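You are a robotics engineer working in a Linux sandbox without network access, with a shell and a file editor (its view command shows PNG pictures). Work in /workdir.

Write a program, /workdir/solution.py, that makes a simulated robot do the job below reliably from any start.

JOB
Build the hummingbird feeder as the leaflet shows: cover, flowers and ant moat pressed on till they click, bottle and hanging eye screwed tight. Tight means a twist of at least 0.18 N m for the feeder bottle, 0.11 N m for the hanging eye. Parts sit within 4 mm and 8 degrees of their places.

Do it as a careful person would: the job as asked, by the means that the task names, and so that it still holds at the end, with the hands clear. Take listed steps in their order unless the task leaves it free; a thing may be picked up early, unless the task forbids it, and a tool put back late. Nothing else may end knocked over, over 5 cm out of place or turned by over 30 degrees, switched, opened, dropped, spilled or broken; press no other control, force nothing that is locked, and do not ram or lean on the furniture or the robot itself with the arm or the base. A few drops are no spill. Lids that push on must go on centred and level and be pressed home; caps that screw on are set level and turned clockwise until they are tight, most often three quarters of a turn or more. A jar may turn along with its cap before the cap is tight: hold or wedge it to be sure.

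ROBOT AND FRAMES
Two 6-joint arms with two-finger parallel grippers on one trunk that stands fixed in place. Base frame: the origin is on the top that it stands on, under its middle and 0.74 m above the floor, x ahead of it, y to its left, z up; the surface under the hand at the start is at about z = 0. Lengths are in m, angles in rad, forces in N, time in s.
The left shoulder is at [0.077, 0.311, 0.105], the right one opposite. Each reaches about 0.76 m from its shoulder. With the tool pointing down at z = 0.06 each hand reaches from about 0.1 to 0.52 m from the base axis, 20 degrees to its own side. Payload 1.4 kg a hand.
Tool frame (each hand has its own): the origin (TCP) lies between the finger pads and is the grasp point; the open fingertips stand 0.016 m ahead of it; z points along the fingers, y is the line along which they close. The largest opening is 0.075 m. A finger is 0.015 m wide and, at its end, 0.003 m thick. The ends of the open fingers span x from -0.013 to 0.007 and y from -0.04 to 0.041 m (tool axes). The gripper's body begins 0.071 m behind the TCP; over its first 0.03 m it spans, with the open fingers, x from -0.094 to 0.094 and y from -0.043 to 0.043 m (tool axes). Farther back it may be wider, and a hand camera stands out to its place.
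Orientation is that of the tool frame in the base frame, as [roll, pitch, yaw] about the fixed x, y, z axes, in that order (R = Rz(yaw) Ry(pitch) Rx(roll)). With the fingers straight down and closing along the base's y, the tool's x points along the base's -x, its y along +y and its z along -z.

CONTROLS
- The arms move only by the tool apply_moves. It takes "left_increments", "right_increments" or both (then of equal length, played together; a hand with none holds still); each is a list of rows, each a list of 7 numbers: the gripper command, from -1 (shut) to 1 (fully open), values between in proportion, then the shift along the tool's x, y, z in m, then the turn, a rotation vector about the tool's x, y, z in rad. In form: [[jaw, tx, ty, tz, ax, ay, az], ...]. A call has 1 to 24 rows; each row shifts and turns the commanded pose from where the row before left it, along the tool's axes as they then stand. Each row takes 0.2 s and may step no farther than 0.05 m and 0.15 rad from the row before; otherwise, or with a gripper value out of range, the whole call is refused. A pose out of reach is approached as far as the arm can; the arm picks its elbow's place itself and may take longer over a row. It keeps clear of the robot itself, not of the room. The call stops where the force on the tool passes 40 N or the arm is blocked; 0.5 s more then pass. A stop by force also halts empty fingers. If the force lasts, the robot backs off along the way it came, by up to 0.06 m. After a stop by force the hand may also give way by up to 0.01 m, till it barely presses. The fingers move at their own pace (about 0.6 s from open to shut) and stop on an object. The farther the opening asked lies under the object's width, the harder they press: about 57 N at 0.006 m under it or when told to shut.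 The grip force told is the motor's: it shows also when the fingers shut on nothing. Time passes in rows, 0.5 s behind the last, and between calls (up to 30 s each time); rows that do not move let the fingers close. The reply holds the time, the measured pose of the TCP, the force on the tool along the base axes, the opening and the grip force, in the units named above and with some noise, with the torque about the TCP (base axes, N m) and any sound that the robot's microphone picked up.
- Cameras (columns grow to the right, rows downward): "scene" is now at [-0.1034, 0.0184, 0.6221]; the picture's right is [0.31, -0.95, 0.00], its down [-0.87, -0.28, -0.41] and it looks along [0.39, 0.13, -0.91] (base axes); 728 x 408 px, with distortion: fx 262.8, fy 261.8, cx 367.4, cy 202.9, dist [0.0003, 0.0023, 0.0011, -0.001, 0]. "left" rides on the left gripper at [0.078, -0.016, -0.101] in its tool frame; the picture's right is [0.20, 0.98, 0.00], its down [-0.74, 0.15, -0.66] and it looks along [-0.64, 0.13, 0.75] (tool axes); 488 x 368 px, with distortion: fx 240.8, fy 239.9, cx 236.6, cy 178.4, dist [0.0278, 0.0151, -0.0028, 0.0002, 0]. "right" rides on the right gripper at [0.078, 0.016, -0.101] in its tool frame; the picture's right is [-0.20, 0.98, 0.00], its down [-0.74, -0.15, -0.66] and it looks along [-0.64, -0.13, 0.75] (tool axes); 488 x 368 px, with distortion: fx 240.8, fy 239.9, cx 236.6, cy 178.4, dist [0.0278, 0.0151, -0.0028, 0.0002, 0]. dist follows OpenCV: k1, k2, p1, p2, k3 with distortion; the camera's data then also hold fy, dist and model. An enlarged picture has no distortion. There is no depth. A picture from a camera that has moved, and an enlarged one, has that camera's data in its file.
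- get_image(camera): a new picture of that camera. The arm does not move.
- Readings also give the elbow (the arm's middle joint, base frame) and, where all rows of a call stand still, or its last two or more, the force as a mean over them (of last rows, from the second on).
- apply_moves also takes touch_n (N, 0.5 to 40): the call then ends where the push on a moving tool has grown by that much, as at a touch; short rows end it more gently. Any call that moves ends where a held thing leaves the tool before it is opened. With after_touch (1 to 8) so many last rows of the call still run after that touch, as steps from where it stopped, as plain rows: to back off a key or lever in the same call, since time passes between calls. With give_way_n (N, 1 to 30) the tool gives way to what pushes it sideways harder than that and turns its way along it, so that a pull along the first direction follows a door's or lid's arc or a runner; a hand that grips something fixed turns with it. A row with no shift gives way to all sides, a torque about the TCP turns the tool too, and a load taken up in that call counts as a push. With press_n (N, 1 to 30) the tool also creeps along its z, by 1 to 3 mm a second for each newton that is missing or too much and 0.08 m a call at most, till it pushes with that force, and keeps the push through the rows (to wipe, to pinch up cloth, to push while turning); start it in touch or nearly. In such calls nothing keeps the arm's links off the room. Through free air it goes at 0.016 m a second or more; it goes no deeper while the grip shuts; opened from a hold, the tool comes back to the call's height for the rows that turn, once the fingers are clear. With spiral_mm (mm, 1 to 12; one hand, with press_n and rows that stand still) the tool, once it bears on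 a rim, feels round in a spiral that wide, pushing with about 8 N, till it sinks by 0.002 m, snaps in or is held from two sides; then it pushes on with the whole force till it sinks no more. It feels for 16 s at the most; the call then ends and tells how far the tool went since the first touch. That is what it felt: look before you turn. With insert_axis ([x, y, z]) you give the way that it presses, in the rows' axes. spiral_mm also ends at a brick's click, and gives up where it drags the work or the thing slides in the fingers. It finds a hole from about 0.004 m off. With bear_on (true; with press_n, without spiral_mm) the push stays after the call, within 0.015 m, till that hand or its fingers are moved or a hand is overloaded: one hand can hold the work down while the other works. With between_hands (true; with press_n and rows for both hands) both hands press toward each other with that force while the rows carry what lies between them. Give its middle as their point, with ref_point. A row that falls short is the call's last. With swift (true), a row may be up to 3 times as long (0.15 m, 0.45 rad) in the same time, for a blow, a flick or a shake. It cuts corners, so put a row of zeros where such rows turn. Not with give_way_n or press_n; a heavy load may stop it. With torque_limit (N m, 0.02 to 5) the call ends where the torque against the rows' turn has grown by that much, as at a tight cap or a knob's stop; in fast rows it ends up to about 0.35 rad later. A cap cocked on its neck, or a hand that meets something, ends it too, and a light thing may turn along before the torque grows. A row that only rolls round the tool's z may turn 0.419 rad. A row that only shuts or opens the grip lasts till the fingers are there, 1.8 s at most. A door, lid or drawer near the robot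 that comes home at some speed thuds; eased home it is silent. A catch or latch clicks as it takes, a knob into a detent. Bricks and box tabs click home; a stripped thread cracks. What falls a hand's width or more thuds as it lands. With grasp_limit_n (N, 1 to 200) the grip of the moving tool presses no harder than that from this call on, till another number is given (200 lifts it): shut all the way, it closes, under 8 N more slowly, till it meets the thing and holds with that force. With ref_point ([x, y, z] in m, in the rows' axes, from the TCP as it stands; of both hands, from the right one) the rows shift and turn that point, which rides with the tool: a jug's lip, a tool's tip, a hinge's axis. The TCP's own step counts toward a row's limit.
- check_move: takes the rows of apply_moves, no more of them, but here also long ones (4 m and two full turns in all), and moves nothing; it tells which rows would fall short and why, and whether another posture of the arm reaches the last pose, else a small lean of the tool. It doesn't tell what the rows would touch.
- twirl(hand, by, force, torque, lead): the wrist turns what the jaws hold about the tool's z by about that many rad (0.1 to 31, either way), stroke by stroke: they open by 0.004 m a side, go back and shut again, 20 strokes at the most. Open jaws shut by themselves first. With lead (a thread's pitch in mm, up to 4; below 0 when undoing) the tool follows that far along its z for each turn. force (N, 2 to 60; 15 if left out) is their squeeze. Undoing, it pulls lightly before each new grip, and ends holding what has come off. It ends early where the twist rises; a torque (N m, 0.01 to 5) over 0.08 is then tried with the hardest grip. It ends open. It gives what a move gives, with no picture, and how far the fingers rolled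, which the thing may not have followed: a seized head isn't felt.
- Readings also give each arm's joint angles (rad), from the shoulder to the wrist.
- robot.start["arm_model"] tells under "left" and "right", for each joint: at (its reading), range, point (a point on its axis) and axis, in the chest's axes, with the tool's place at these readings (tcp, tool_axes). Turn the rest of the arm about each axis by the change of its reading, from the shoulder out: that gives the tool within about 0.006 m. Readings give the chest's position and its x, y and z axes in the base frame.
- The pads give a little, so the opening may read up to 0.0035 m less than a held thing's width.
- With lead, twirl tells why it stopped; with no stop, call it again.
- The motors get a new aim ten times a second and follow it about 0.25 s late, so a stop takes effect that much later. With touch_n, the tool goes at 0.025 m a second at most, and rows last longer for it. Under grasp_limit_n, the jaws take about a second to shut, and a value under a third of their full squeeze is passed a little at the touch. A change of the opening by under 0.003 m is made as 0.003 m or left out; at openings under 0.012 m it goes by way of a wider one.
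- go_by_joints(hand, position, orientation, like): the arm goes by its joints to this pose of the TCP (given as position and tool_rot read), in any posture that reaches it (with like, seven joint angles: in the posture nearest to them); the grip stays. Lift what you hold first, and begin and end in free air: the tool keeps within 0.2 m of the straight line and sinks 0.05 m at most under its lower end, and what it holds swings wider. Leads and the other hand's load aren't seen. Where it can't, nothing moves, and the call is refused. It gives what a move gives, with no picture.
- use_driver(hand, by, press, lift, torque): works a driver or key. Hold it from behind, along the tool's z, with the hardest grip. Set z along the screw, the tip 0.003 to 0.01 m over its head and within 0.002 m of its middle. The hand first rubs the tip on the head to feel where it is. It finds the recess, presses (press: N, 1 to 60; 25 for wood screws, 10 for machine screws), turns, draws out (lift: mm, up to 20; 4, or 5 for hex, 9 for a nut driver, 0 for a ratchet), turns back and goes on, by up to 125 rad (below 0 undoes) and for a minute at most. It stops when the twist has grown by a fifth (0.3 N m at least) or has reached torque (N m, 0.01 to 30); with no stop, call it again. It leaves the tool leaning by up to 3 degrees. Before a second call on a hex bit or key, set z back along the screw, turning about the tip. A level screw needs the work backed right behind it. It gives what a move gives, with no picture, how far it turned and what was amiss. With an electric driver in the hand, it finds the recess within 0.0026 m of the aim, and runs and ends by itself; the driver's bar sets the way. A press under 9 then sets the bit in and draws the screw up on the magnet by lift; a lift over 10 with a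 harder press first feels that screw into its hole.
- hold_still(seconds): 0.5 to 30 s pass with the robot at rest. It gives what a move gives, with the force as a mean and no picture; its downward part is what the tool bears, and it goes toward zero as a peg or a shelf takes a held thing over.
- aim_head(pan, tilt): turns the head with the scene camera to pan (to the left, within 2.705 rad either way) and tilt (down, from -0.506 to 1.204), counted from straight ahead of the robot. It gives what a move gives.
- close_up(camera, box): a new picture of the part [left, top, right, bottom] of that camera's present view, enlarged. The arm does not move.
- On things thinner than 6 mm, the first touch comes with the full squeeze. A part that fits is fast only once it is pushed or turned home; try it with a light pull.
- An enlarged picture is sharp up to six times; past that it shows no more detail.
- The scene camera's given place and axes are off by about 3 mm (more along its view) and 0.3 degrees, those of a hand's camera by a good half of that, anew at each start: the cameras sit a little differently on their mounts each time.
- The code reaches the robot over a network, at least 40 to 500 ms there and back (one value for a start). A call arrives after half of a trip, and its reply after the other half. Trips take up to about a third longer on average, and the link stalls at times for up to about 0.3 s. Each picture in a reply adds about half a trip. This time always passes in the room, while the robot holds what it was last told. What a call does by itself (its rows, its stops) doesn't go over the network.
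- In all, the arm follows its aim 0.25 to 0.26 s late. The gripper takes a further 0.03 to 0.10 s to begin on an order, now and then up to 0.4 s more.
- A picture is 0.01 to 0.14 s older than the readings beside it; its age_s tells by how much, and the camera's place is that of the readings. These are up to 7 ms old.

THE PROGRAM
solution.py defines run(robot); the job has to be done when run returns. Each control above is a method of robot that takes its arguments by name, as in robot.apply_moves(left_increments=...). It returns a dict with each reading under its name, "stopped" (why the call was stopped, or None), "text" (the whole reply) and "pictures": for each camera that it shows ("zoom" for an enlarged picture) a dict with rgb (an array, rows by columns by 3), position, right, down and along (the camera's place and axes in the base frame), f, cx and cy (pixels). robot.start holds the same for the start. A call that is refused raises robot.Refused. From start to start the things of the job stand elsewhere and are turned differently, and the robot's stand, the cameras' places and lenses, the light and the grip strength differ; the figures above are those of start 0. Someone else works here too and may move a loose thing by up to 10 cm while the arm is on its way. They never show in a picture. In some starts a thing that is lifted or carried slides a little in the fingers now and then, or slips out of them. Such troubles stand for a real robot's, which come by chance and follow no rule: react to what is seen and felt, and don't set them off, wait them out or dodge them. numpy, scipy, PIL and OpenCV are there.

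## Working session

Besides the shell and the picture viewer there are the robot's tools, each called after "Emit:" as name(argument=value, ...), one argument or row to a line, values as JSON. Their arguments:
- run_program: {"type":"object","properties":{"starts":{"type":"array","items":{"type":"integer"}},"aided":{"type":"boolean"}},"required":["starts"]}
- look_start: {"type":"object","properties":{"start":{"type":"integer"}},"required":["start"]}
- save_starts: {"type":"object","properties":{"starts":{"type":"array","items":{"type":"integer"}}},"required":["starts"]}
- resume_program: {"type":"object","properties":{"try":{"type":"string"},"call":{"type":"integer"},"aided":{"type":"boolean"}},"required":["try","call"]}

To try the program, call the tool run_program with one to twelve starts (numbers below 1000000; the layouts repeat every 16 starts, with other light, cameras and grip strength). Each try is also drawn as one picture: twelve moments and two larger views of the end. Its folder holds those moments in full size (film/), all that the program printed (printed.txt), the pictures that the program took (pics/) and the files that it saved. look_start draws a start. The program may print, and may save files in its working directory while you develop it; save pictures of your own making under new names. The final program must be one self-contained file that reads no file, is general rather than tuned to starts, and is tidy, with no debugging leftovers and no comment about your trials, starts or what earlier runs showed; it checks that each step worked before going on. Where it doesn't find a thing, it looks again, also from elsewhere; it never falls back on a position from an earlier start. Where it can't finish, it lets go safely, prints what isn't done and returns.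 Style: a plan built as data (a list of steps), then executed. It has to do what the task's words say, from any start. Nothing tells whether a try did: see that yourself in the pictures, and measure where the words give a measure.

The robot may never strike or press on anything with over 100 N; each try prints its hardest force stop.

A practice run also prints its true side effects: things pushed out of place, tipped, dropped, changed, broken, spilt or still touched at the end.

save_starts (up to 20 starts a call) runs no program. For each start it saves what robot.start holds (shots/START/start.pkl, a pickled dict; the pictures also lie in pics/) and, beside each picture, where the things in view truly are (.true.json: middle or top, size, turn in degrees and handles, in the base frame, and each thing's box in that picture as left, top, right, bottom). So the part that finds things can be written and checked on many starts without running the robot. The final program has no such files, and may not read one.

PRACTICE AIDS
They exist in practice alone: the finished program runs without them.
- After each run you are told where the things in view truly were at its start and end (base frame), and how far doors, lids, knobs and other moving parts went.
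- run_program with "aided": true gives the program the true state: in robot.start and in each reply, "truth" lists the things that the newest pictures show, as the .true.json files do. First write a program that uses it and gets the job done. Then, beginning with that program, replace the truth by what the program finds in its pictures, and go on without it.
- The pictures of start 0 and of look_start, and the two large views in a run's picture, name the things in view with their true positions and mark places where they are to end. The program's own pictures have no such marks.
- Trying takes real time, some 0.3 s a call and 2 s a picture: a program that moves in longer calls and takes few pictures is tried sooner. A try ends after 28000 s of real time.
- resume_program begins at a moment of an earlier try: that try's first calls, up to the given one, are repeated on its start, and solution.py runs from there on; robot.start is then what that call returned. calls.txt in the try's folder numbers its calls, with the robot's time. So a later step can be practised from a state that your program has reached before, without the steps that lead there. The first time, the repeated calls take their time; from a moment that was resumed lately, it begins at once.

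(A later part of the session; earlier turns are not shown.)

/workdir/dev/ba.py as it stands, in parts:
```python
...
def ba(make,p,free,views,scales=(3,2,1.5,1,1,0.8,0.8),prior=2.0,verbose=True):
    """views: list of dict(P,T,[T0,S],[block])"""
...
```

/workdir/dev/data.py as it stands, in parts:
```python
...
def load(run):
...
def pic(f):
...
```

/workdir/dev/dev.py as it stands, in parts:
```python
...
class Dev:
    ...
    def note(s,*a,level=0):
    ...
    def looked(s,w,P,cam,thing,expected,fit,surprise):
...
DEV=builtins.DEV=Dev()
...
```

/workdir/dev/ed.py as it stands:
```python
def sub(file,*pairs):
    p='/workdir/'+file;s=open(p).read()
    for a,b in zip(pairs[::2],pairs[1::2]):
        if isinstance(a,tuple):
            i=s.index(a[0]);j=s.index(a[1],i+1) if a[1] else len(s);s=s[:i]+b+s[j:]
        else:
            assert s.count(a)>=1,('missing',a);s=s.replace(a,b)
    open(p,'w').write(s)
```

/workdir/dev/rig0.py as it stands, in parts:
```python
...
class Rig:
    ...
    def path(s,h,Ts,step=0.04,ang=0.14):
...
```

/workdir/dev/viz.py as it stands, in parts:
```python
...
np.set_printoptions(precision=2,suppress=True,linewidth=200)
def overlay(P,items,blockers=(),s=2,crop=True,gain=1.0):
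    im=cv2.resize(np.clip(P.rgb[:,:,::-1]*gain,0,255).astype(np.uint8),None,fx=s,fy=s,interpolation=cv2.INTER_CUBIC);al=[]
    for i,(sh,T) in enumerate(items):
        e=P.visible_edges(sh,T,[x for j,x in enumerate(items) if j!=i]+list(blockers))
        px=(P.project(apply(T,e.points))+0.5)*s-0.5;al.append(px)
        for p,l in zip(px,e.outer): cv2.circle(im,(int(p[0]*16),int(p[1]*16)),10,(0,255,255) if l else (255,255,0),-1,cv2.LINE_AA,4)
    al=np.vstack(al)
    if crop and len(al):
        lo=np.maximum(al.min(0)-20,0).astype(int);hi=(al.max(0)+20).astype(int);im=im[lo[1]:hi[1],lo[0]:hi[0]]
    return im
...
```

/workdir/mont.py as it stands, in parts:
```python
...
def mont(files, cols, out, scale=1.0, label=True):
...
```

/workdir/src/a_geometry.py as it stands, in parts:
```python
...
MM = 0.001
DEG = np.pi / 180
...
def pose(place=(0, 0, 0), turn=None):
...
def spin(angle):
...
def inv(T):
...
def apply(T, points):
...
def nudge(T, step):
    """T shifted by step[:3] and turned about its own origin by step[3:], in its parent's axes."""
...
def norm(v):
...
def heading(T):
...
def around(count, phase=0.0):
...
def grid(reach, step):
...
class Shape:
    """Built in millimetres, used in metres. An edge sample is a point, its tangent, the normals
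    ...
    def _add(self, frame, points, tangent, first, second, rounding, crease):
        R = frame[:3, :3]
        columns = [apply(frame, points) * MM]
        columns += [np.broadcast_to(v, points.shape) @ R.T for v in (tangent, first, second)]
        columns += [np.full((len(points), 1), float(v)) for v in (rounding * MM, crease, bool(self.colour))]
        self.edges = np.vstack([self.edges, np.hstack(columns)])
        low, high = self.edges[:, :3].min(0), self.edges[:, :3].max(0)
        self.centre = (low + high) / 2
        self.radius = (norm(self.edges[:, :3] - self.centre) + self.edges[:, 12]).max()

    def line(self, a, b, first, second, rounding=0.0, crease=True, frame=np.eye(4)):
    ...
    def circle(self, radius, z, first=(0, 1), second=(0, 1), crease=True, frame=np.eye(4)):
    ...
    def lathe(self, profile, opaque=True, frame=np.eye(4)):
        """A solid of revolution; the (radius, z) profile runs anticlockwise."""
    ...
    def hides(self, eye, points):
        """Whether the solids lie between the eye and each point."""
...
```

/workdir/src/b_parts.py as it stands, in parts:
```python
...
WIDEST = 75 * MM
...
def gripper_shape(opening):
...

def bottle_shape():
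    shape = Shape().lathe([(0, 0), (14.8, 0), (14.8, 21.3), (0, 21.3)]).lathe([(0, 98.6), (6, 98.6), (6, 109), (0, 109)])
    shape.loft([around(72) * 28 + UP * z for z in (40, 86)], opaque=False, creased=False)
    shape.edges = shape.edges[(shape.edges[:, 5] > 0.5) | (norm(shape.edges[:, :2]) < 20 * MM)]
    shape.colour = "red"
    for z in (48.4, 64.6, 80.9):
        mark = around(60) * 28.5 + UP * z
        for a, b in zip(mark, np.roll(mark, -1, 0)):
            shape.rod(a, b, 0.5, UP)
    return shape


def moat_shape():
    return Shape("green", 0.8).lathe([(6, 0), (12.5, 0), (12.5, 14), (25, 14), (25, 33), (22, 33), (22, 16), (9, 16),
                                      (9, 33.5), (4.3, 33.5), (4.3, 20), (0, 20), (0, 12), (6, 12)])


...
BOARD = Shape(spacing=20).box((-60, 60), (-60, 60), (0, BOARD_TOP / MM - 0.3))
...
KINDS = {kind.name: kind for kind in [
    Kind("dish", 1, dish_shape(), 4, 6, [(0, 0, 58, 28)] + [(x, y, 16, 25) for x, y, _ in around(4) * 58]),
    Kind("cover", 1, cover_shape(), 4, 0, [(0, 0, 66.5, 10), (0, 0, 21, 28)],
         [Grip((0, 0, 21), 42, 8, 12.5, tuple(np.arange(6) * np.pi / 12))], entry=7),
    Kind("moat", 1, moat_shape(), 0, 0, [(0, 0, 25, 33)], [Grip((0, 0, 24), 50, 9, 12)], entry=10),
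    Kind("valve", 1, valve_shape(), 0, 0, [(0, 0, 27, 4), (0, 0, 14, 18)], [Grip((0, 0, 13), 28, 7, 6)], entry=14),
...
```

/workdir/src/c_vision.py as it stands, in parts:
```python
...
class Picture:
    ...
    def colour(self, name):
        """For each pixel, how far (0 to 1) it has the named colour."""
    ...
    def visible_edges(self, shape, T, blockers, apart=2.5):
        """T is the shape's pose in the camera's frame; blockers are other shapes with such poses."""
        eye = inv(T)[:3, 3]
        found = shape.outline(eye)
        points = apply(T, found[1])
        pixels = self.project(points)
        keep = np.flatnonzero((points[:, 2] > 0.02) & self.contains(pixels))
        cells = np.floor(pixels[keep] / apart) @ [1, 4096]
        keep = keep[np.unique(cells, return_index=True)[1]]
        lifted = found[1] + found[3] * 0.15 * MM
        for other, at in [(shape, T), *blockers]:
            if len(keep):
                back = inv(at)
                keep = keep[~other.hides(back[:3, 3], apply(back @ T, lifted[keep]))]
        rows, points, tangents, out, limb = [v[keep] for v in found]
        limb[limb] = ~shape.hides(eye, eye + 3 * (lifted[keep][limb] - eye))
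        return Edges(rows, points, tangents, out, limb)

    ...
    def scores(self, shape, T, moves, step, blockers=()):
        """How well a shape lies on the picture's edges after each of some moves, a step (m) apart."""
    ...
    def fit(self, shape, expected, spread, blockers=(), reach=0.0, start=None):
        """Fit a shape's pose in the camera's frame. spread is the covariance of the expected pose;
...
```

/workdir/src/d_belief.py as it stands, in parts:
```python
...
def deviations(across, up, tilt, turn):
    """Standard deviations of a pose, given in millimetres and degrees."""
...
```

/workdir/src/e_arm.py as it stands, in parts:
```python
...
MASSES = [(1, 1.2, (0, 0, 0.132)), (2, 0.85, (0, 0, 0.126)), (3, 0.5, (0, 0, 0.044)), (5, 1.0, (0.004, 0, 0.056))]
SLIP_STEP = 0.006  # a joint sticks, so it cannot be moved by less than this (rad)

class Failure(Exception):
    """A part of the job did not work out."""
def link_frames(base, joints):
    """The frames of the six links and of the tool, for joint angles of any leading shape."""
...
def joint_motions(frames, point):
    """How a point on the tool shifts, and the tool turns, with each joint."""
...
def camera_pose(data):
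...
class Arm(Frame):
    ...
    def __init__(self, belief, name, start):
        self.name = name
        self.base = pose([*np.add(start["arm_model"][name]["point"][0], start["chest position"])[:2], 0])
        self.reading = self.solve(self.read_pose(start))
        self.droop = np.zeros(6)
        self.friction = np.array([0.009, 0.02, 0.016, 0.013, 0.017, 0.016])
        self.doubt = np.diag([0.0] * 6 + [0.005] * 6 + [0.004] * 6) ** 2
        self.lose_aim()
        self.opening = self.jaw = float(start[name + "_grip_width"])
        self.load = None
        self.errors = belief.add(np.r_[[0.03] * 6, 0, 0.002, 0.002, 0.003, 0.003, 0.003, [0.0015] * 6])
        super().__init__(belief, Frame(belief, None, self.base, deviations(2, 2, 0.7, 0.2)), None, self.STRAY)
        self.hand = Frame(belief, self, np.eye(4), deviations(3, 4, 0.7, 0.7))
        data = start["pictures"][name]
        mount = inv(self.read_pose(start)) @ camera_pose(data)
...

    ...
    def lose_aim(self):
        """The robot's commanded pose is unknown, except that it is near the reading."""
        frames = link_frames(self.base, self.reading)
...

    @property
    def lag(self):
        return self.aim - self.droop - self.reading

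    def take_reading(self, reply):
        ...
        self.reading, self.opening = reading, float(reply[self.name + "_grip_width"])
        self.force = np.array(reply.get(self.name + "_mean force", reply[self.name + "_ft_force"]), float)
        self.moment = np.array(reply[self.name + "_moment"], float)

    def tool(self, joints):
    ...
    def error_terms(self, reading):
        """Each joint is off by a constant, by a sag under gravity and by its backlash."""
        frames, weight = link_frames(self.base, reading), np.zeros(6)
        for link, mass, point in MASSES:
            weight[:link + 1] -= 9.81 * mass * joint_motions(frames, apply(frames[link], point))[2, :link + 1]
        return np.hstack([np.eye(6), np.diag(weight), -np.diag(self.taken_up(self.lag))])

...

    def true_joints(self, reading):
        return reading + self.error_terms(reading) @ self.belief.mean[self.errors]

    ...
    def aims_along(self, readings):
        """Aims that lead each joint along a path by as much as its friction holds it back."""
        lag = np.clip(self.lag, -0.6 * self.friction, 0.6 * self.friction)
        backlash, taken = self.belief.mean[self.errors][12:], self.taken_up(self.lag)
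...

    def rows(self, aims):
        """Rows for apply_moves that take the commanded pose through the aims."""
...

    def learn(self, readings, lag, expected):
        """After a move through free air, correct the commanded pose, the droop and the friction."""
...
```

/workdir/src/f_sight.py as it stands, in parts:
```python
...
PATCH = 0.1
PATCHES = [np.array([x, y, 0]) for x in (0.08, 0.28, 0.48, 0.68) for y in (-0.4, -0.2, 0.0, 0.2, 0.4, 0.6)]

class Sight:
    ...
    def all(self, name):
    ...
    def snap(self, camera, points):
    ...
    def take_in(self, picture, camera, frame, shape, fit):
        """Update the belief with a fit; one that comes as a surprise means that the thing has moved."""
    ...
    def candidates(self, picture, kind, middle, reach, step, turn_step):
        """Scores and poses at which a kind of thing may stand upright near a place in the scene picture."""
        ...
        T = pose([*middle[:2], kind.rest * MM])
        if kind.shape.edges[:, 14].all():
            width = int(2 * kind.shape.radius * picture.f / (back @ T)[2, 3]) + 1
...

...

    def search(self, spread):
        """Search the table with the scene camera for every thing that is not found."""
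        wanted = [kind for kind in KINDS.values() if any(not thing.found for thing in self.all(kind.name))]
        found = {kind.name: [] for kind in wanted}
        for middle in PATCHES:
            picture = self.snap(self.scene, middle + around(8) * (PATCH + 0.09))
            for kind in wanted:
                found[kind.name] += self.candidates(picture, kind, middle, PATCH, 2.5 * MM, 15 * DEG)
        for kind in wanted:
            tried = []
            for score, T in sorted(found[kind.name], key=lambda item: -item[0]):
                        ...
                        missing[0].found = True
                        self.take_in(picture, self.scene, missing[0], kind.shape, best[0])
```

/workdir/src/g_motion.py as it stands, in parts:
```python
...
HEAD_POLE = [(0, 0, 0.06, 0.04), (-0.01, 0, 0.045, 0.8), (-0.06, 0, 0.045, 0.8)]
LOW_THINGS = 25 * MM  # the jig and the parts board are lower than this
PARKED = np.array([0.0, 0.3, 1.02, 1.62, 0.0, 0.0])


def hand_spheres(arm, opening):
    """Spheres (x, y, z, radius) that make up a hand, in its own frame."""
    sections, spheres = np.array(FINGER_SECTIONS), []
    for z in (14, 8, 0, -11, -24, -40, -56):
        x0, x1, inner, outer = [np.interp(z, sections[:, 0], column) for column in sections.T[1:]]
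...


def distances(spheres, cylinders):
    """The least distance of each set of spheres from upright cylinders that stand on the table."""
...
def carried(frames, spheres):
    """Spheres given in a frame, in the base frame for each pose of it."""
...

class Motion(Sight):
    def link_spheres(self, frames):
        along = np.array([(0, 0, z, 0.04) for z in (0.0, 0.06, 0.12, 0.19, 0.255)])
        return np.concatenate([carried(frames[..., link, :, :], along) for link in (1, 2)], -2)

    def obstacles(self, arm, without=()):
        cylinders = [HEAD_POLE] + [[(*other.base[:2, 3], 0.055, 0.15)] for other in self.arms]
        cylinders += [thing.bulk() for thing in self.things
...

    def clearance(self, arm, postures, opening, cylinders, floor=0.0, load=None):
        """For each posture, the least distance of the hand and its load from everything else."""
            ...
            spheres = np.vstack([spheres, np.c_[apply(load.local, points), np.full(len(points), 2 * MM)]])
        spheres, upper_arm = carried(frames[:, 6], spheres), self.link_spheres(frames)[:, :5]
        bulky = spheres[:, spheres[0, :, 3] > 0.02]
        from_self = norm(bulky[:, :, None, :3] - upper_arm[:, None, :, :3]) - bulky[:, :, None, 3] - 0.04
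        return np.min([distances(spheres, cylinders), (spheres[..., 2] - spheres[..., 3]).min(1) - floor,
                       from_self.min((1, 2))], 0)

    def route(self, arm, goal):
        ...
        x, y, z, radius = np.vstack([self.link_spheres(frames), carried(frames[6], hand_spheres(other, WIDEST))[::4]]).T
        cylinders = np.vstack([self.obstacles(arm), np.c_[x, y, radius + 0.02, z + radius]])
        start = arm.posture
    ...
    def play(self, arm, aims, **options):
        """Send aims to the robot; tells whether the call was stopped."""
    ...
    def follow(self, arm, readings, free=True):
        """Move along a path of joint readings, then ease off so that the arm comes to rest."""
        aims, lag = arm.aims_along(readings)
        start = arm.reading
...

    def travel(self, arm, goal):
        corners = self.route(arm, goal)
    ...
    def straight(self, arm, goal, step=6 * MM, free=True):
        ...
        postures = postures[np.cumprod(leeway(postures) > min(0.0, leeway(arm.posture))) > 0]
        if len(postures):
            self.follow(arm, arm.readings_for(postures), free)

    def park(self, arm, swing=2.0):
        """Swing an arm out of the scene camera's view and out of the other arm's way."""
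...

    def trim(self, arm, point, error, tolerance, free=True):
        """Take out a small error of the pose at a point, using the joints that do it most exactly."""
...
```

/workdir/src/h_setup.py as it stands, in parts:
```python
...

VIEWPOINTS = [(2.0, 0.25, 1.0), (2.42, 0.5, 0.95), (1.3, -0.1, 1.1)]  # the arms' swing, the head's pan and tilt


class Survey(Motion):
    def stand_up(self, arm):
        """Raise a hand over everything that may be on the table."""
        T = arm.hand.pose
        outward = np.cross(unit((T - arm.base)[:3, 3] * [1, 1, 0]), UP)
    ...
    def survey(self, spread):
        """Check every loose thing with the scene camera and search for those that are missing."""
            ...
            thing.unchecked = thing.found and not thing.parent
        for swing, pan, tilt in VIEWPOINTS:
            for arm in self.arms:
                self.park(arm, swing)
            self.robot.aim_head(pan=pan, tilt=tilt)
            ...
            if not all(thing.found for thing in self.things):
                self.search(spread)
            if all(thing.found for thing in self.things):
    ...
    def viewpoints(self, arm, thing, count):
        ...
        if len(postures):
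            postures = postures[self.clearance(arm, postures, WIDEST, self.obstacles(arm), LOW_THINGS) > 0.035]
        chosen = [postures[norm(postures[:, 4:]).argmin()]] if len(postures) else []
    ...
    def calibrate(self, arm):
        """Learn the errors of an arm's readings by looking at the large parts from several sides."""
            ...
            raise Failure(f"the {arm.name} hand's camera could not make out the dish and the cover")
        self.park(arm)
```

View /workdir/tmp/b.png

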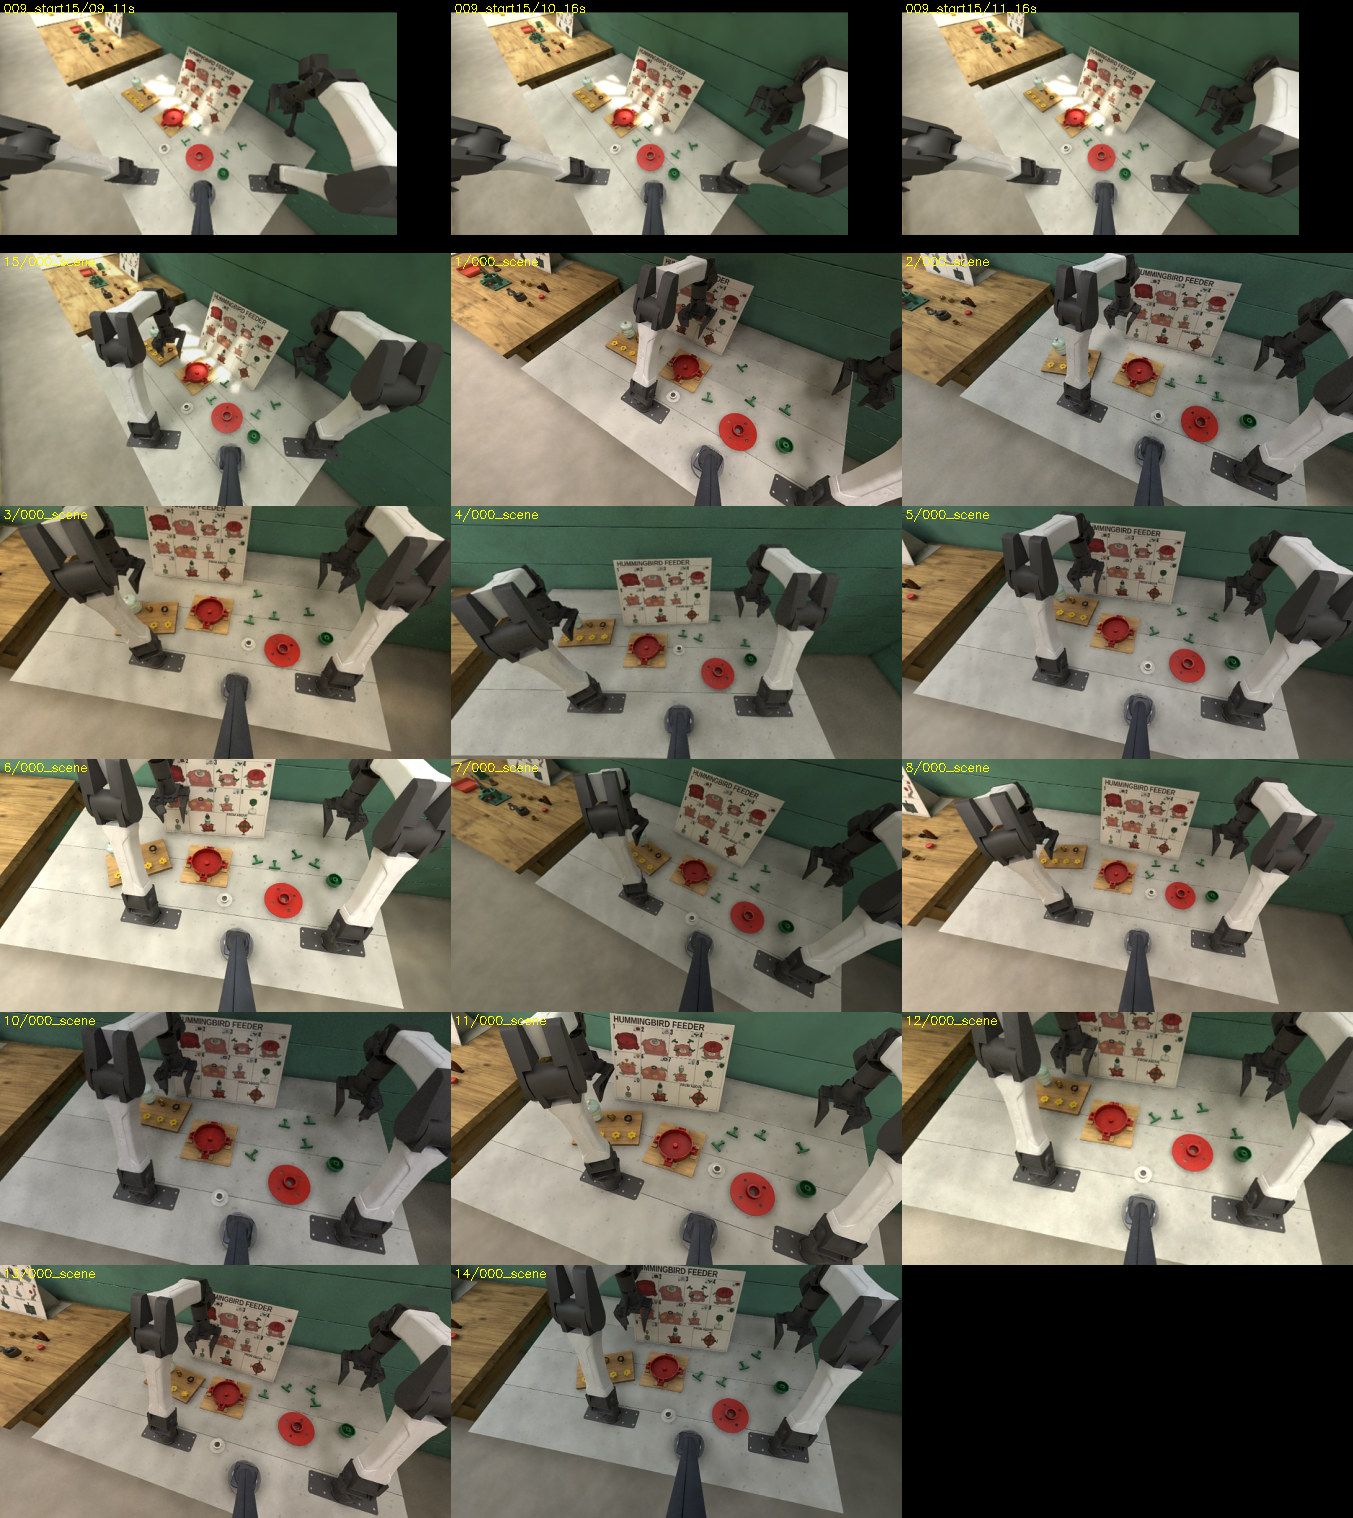

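```bash
cd /workdir && PYTHONPATH=dev python3 - <<'E'
from ed import sub
sub('src/c_vision.py','''        limb[limb] = ~shape.hides(eye, eye + 3 * (lifted[keep][limb] - eye))
''','''        if shape.plain:
            limb[limb] = ~shape.hides(eye, eye + 3 * (lifted[keep][limb] - eye))
''')
sub('src/a_geometry.py','''        self.centre = (low + high) / 2
''','''        self.centre = (low + high) / 2
        self.plain = self.edges[:, 14].all()
''')
sub('src/f_sight.py','kind.shape.edges[:, 14].all()','kind.shape.plain')
sub('dev/viz.py','def overlay','''from e_arm import camera_pose
_P=Picture
def Picture(d):
    P=_P(d);P.told=camera_pose(d);return P
def overlay''')
E
cat > tmp/a.py <<'E'
import sys;sys.path[:0]=['/workdir/dev']
from models0 import *
from ba import *
from b_parts import KINDS,BOARD
def bottle(p):
    s=Shape(None,1.0).lathe([(0,0),(p['rn'],0),(p['rn'],p['zn']),(p['r1'],p['z1']),(28,p['z2']),(28,p['z3']),(p['r4'],p['z4']),(p['r5'],p['zt']),(p['rs'],p['zt']),(p['rs'],109-p['c']),(p['rs']-p['c'],109),(0,109)])
    s.colour='red'
    for k in ('za','zb','zc'):
        for g in (1,-1): s.circle(p['Rr'],p[k]+g*p['w'],(1,0.2*g),(-1,0.2*g),False)
    return s
p=dict(rn=14.8,zn=21.3,r1=26,z1=34,z2=39,z3=89,r4=25.5,z4=95,r5=19,zt=98.6,rs=6,c=0.6,za=48.4,zb=64.6,zc=80.9,w=0.5,Rr=28.5)
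L,Z=load('runs/005_start0');W=pose([.384,.477,.004]);sh=bottle(p);V=[];ims=[]
def add(im): ims.append(cv2.resize(im,None,fx=380/max(im.shape),fy=380/max(im.shape),interpolation=cv2.INTER_AREA))
for e in Z:
    if e['tag']=='bottle' and '108' not in e['file']:
        P=Picture(pic(e['file']));Tr=pose(apply(P.told,[0,0,0.128]))
        T0=inv(nudge(Tr,np.array([2,3,9,70,55,0])*1e-3)@inv(Tr)@P.told)@W
        f=search(P,sh,T0,np.diag([0.006]*3+[0.04]*3)**2,0.025,16);V.append(dict(P=P,T=f.pose,block=[(BOARD,f.pose@pose([0,0,-.004]))]))
p=ba(bottle,p,list(p),V,scales=(5,4,3,2,1.5,1.5,1,1),prior=1.5)
for v in V: add(overlay(v['P'],[(bottle(p),v['T'])],v['block'],s=1.6,gain=1.3))
P=Picture(pic('runs/008_start0/pics/050_zoom.png'));sh=KINDS['flower'].shape;W=pose([.297,.345,.006],[0,0,-96*DEG]);T0=inv(P.told)@W;bl=[(BOARD,T0@pose([0,0,-.006]))]
f=P.fit(sh,T0,np.diag([0.003]*3+[0.01]*3)**2,bl,0.01);print(f.support);add(overlay(P,[(sh,f.pose)],bl,s=6))
mont(ims,4,'tmp/a.png')
E
export OMP_NUM_THREADS=1; time python3 tmp/a.py
```

```text
rn=14.34(0.10) zn=24.33(0.19) r1=26.26(0.25) z1=35.92(0.37) z2=40.29(0.42) z3=87.90(0.53) r4=26.76(0.07) z4=93.56(0.10) r5=20.06(0.08) zt=98.21(0.10) rs=5.80(0.07) c=-1.16(0.12) za=47.66(0.14) zb=63.10(0.13) zc=78.85(0.13) w=0.67(0.02) Rr=26.83(0.11)
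sup [0.81 0.8  0.66]
0.23712376
real	0m20.760s
user	0m20.423s
sys	0m0.372s
```

View /workdir/tmp/a.png

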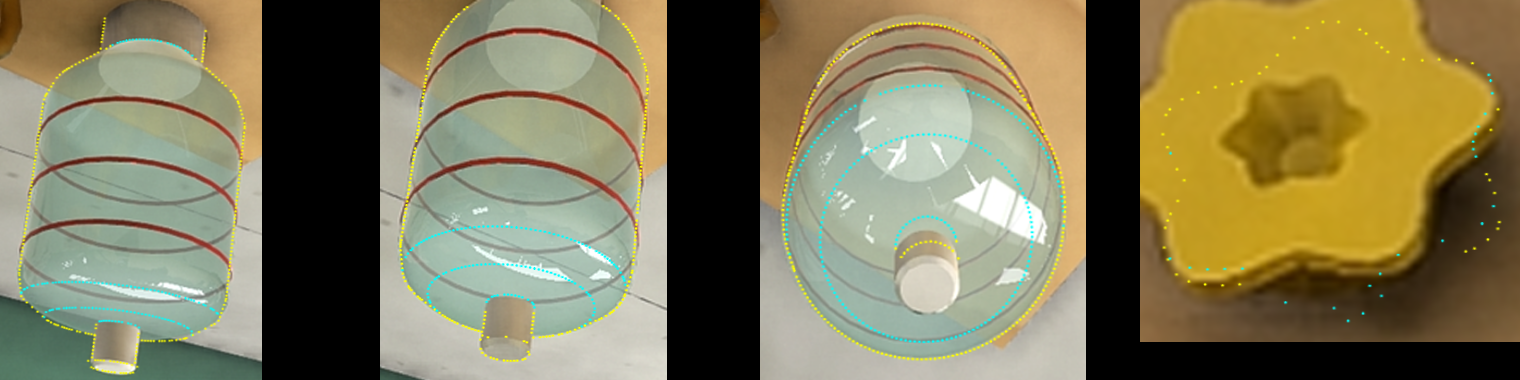

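```bash
cd /workdir && python3 - <<'E'
s=open('tmp/a.py').read()
s=s.replace("0.2*g","0.02*g").replace("    s.colour='red'\n","    s.edges[norm(s.edges[:,:2])>0.017,13]=0\n    s.colour='red'\n").replace("ba(bottle,p,list(p),V","ba(bottle,p,[k for k in p if k not in('Rr','c')],V").replace("Rr=28.5","Rr=28.4").replace("0.025,16)","0.03,30)")
s=s.replace("mont(ims,4","""add(cv2.cvtColor((P.colour('yellow')*255).astype(np.uint8)[:260,:430],cv2.COLOR_GRAY2BGR));add(cv2.cvtColor((P.colour('gold')*255).astype(np.uint8)[:260,:430],cv2.COLOR_GRAY2BGR))
for a in range(0,60,10):
    T=T0@spin(a*DEG);f=P.fit(sh,T,np.diag([0.003]*3+[0.01]*3)**2,bl,0.01);print(a,f.support,P.scores(sh,T,grid(.01,.0007),.0007,bl).max())
    if a in(20,30):add(overlay(P,[(sh,f.pose)],bl,s=6))
mont(ims,4""")
open('tmp/a.py','w').write(s)
E
export OMP_NUM_THREADS=1; time python3 tmp/a.py
```

```text
rn=14.74(0.12) zn=21.74(0.23) r1=27.24(0.18) z1=35.41(0.33) z2=42.01(0.46) z3=87.45(0.23) r4=25.62(0.14) z4=92.43(0.19) r5=12.63(0.50) zt=98.06(0.12) rs=5.73(0.04) za=48.91(0.13) zb=65.08(0.13) zc=81.18(0.14) w=0.71(0.02)
sup [0.92 0.89 0.66]
0.23712376
0 0.23712376 0.20015971
10 0.22798102 0.2067336
20 0.41316602 0.33398733
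30 0.53479224 0.4718452
40 0.50236166 0.30595177
50 0.25408494 0.15223913
real	0m24.301s
user	0m24.044s
sys	0m0.339s
```

View /workdir/tmp/a.png

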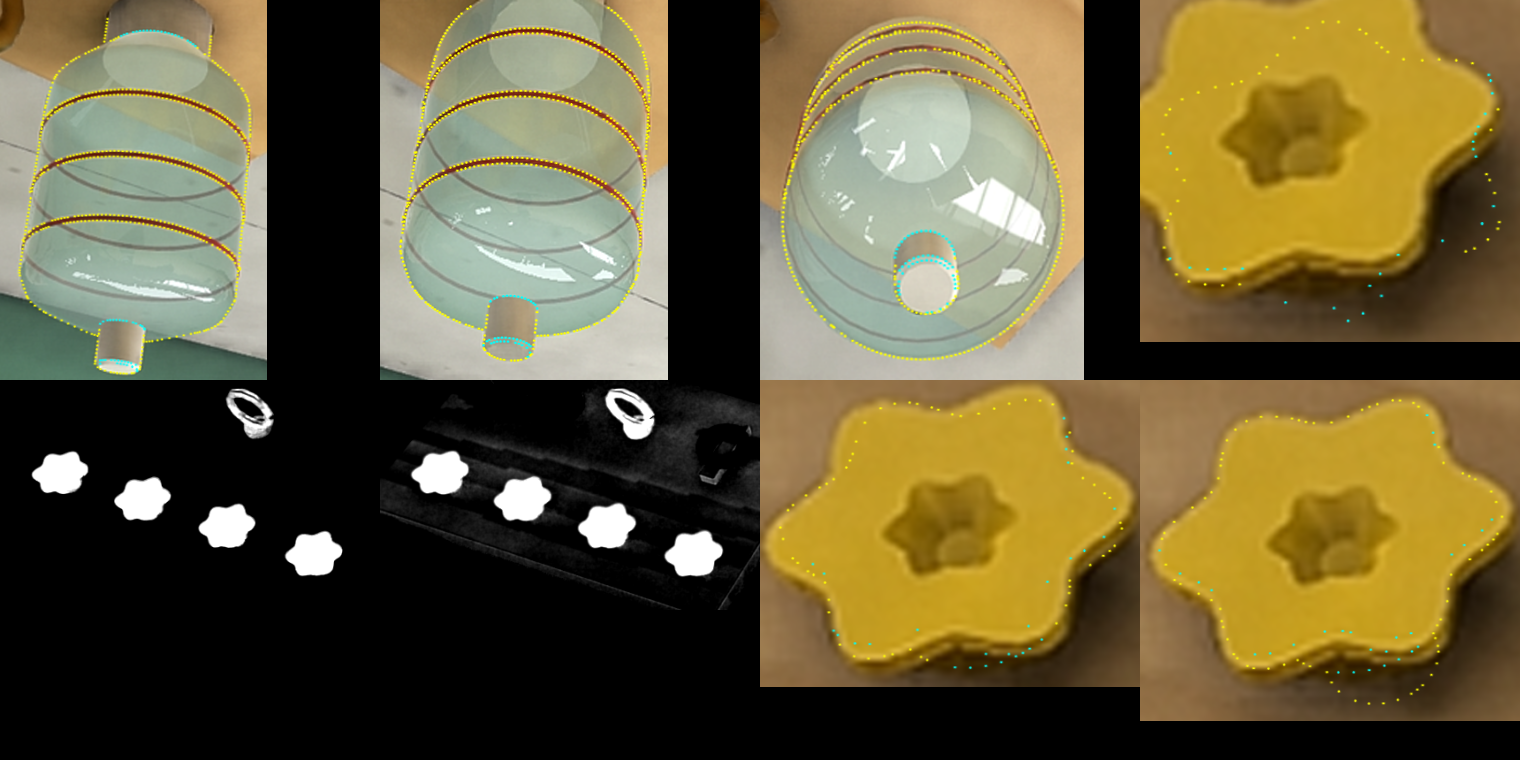

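```bash
cd /workdir && PYTHONPATH=dev python3 - <<'E'
from ed import sub
sub('src/b_parts.py',('def bottle_shape','def moat_shape'),'''def bottle_shape():
    shape = Shape().lathe([(0, 0), (14.75, 0), (14.75, 21.7), (27.2, 35.4), (28, 42), (28, 87.5), (25.6, 92.4),
                           (12.6, 98.1), (5.9, 98.1), (5.9, 108.3), (5.2, 109), (0, 109)])
    shape.edges[norm(shape.edges[:, :2]) > 17 * MM, 13] = 0
    shape.colour = "red"
    for z, side in itertools.product((48.9, 65.05, 81.2), (1, -1)):
        shape.circle(28.4, z + 0.7 * side, (1, 0.02 * side), (-1, 0.02 * side), crease=False)
    return shape


''')
sub('src/e_arm.py',
('        self.droop = np.zeros(6)','        self.lose_aim()'),'''        self.drag = USUAL_DRAG.copy()
        self.doubt = np.diag(np.repeat([0, 0.004, 0.002, 0.004, 0.0015], 6)) ** 2
''',
'SLIP_STEP =','''USUAL_WEIGHT = np.array([0, -6.3, -4.7, 0, 0, 0])
USUAL_DRAG = np.array([[0] * 6, [0] * 6, [9, 20, 15, 13, 16, 16], [0, 3, 3, 0, 0, 0]]) / 1000
SLIP_STEP =''',
'''    @property
    def lag(self):
        return self.aim - self.droop - self.reading
''','''    def weight(self, reading):
        """The torque of gravity on each joint."""
        frames, weight = link_frames(self.base, reading), np.zeros(6)
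        for link, mass, point in MASSES:
            weight[:link + 1] += 9.81 * mass * joint_motions(frames, apply(frames[link], point))[2, :link + 1]
        return weight

    def drag_terms(self, reading):
        weight = self.weight(reading)
        return np.array([np.ones(6), weight - USUAL_WEIGHT, np.ones(6), np.abs(weight) - np.abs(USUAL_WEIGHT)])

    def droop_and_friction(self, reading):
        """How far each joint hangs behind its aim, and how far friction holds it back either way.
        Both grow with the weight on the joint."""
        parts = self.drag * self.drag_terms(reading)
        return parts[0] + parts[1], np.clip(parts[2] + parts[3], 0.005, 0.05)

    @property
    def strain(self):
        """How hard each motor pulls, as a share of its joint's friction."""
        droop, friction = self.droop_and_friction(self.reading)
        return (self.aim - droop - self.reading) / friction
''',
('        frames, weight = link_frames(self.base, reading), np.zeros(6)\n        for link, mass, point in MASSES:\n            weight[:link + 1] -=','    def true_joints'),'''        return np.hstack([np.eye(6), np.diag(self.weight(reading)), -np.diag(self.taken_up)])

''',
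'''        self.force =''','''        self.taken_up = np.tanh(2 * self.strain)
        self.force =''',
'''        self.load = None
''','''        self.load = None
        self.taken_up = np.zeros(6)
''',
('        lag = np.clip(self.lag','    def rows'),'''        strain, backlash, aims = np.clip(self.strain, -0.6, 0.6), self.belief.mean[self.errors][12:], []
        for before, after in zip([self.reading, *readings], readings):
            droop, friction = self.droop_and_friction(after)
            previous, strain = strain, np.clip(strain + 800 * (after - before), -1, 1)
            if np.abs(strain - previous).max() > 0.8 and (not aims or np.abs(after - before).max() < 0.02):
                aims.append(before + droop + 0.8 * strain * friction)
            expected = after + backlash * (np.tanh(2 * strain) - self.taken_up)
            aims.append(expected + droop + strain * friction)
        return aims + [aims[-1], aims[-1], aims[-1] - 0.4 * strain * friction], strain, expected

''',
'''        """Aims that lead each joint along a path by as much as its friction holds it back."""''','''        """Aims that lead each joint along a path by as much as its friction holds it back, and
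        then ease off; also the strain and the reading to be expected at the path's end."""''',
('    def learn(',None),'''    def learn(self, readings, strain, expected):
        """After a move through free air, correct the commanded pose, the droop and the friction."""
        moved = ((readings[-1] - readings[-6:]) * strain > SLIP_STEP).any(0) & (np.abs(strain) == 1)
        to_joints = np.linalg.inv(joint_motions(link_frames(self.base, self.aim), np.zeros(3)))
        terms = self.drag_terms(self.reading) * [np.ones(6), np.ones(6), strain, strain]
        H = np.hstack([-to_joints, *map(np.diag, terms)])[moved]
        way = 0.1 + norm(np.diff(readings, axis=0)).sum()
        self.doubt += np.diag(np.repeat([0, 0.0012, 0, 0.0008, 0], 6)) ** 2 * way
        gain = self.doubt @ H.T @ np.linalg.inv(H @ self.doubt @ H.T + np.eye(len(H)) * 0.002 ** 2)
        change = gain @ np.clip(expected - self.reading, -0.03, 0.03)[moved]
        self.doubt -= gain @ H @ self.doubt
        self.aim, self.drag = self.aim + to_joints @ change[:6], self.drag + change[6:].reshape(4, 6)
''')
sub('src/g_motion.py',
('        aims, lag = arm.aims_along','    def travel'),'''        aims, strain, expected = arm.aims_along(readings)
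        start = arm.reading
        if self.play(arm, aims):
            raise Failure(f"the {arm.name} arm was stopped on its way")
        DEV.note("  follow", arm.name, (expected - arm.reading) / MM, "s", strain, "cB", np.array(arm.droop_and_friction(arm.reading)) / MM, level=2)  # DEV
        if free:
            arm.learn(np.vstack([start, readings]), strain, expected)

''',
'''        """Move along a path of joint readings, then ease off so that the arm comes to rest."""''','''        """Move along a path of joint readings; free tells that nothing will be touched."""''',
('PARKED =','\n\n\ndef hand_spheres'),'''FOLDED = np.array([0.0, -0.35, 1.68, 1.4, 0.0, 0.0])
LEANING = np.array([0.0, 0.3, 1.02, 1.62, 0.0, 0.0])''',
('    def park(','    def trim'),'''    def park(self, arm, swing):
        """Swing an arm outward, out of the scene camera's view and out of the other arm's way."""
        goal = (LEANING if swing > 1.5 else FOLDED) + np.eye(6)[0] * swing * np.sign(arm.base[1, 3])
        if self.clearance(arm, np.linspace(FOLDED, goal, 12), WIDEST, self.furniture()).min() < 0:
            goal = FOLDED
        if np.abs(goal - arm.posture).max() > 0.15:
            self.travel(arm, goal)

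''',
'''    def obstacles(self, arm, without=()):
        cylinders = [HEAD_POLE] + [''','''    def furniture(self):
        """The head's pole, and the leaflet and wall that stand behind the row of parts."""
        dish, cover = self.all("dish")[0], self.all("cover")[0]
        if self.backdrop is None and dish.found and cover.found:
            ways = around(4, heading(dish.pose))
            ways = ways[np.argsort(np.abs(ways @ (dish.centre - cover.centre)))[:2]]
            back = max(ways, key=lambda way: way @ dish.centre)
            self.backdrop = [(*(dish.centre + back * (9 + behind))[:2], 9, top) for behind, top in ((0.24, 0.27), (0.38, 2))]
        return np.array(HEAD_POLE + (self.backdrop or []))

    def obstacles(self, arm, without=()):
        cylinders = [HEAD_POLE] + [''',
'''class Motion(Sight):
''','''class Motion(Sight):
    backdrop = None

''',
'cylinders = np.vstack([self.obstacles(arm), np.c_','cylinders = np.vstack([self.obstacles(arm), self.furniture(), np.c_',
'''        spheres, upper_arm = carried(frames[:, 6], spheres), self.link_spheres(frames)[:, :5]
''','''        spheres, (upper_arm, forearm) = carried(frames[:, 6], spheres), np.split(self.link_spheres(frames), 2, 1)
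''',
'''        return np.min([distances(spheres, cylinders), (spheres[..., 2] - spheres[..., 3]).min(1) - floor,
                       from_self.min((1, 2))], 0)''','''        return np.min([distances(spheres, cylinders), distances(forearm, cylinders), from_self.min((1, 2)),
                       (spheres[..., 2] - spheres[..., 3]).min(1) - floor], 0)''')
sub('src/h_setup.py',
('VIEWPOINTS =','\n\n\nclass'),'''# How far the left and the right arm are swung aside, and the head's pan and tilt
LOOKOUTS = [((2.0, 0.0), 0.25, 1.0), ((2.42, 1.2), 0.5, 0.95), ((1.3, -0.3), -0.1, 1.1)]''',
'''        for swing, pan, tilt in VIEWPOINTS:
            for arm in self.arms:
''','''        for swings, pan, tilt in LOOKOUTS:
            for arm, swing in zip(self.arms, swings):
''','self.search(spread)','self.search(KINDS, spread)',
'self.obstacles(arm), LOW_THINGS) > 0.035','cylinders, LOW_THINGS) > 0.035',
'''        if len(postures):
''','''        if len(postures):
            cylinders = np.vstack([self.obstacles(arm), self.furniture()])
''',
'''        self.park(arm)
''','''        self.stand_aside(arm)

    def stand_aside(self, arm):
        self.park(arm, LOOKOUTS[0][0][self.arms.index(arm)])

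    def prepare(self):
        for arm in self.arms:
            self.stand_up(arm)
        self.search(("dish", "cover"), AS_LAID_OUT)
        self.survey(AS_LAID_OUT)
        DEV.note("missing", [t.name for t in self.things if not t.found])  # DEV
        for arm in self.arms[::-1]:
            self.calibrate(arm)
''','\n\n\nclass Survey','\nAS_LAID_OUT = deviations(5, 0.5, 0.3, 8)\n\n\nclass Survey')
sub('src/f_sight.py','def search(self, spread):','def search(self, names, spread):',
'''for every thing that is not found."""
        wanted = [kind for kind in KINDS.values() if any(not thing.found for thing in self.all(kind.name))]''','''for the things of these names that are not found."""
        wanted = [KINDS[name] for name in names if any(not thing.found for thing in self.all(name))]''',
'''        for middle in PATCHES:
            picture = self.snap(self.scene, middle + around(8) * (PATCH + 0.09))
            for kind in wanted:
                found[kind.name] += self.candidates(picture, kind, middle, PATCH, 2.5 * MM, 15 * DEG)
''','''        for middle in PATCHES:
            halves = middle + around(2, np.pi / 2) * PATCH
            picture = self.snap(self.scene, np.vstack([half + around(8) * (PATCH + 0.09) for half in halves]))
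            for kind, half in itertools.product(wanted, halves):
                found[kind.name] += self.candidates(picture, kind, half, PATCH, 2.5 * MM, 15 * DEG)
''','for x in (0.08, 0.28, 0.48, 0.68) for y in (-0.4, -0.2, 0.0, 0.2, 0.4, 0.6)]','for x in (0.08, 0.28, 0.48, 0.68) for y in (-0.3, 0.1, 0.5)]',
'''                        self.take_in(picture, self.scene, missing[0], kind.shape, best[0])
''','''                        self.take_in(picture, self.scene, missing[0], kind.shape, best[0])
                    if best: DEV.looked(self, picture, self.scene, missing[0], best[0].pose, best[0], 0)  # DEV
''')
E
cat >> dev/dev.py <<'E'
def loadfit(f):
    from b_parts import KINDS,gripper_shape,BOARD
    d=pickle.load(open(f,'rb'));d['P']=Picture(dict(rgb=cv2.imdecode(d['png'],1),f=d['f'],cx=d['middle'][0]+.5,cy=d['middle'][1]+.5))
    d['block']=[(KINDS[n].shape,T) for n,T in d['others']]+[(gripper_shape(round(o,4)),T) for o,T in d['hands']];d['T']=d['fit'];d['file']=f
    W=d['campose']@d['fit']
    if d['name'] in('flower','eye','bottle') and W[2,3]<0.011: d['block'].append((BOARD,inv(d['campose'])@pose([*W[:2,3],0])))
    return d
E
cat > tmp/a.py <<'E'
import sys;sys.path[:0]=['/workdir/dev']
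from viz import *
from b_parts import KINDS,BOARD
for n,name,p,yaw in (('050','flower',[.297,.345,.006],-66),('050','flower',[.303,.400,.006],-66),('050','flower',[.309,.454,.006],-66),('050','ring',[.374,.36,.021],0),('045','eye',[.381,.419,.004],-96),('045','bottle',[.387,.474,.004],0),('044','valve',[.296,.001,0],0),('043','moat',[.288,-.314,0],0),('042','cover',[.188,-.145,0],-113),('041','dish',[.29,.147,.006],0),('046','perch',[.4348,-.1497,0],-162)):
    P=Picture(pic(f'runs/008_start0/pics/{n}_zoom.png'));sh=KINDS[name].shape;T0=inv(P.told)@pose(p,[0,0,yaw*DEG]);T=T0
    S=np.diag([0.003]*3+[0.005]*3)**2
    for i in range(4):
        bl=[(BOARD,T@pose([0,0,-p[2]]))] if name in('flower','eye','bottle') else []
        f=P.fit(sh,T0,S,bl,0.008*(i==0),start=T);T=f.pose;S[:3,:3]+=np.outer(T0[:3,3],T0[:3,3])*.1**2
    print(name,round(float(f.support),2),'scale',round(T0[2,3]/T[2,3],3))
E
export OMP_NUM_THREADS=1; python3 tmp/a.py
```

```text
flower 0.72 scale 1.073
flower 0.0 scale 1.075
flower 0.0 scale 1.071
ring 0.94 scale 0.992
eye 0.0 scale 0.99
bottle 0.84 scale 0.991
valve 0.86 scale 0.991
moat 0.91 scale 0.98
cover 0.91 scale 0.99
dish 0.8 scale 0.991
perch 0.95 scale 0.994
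```

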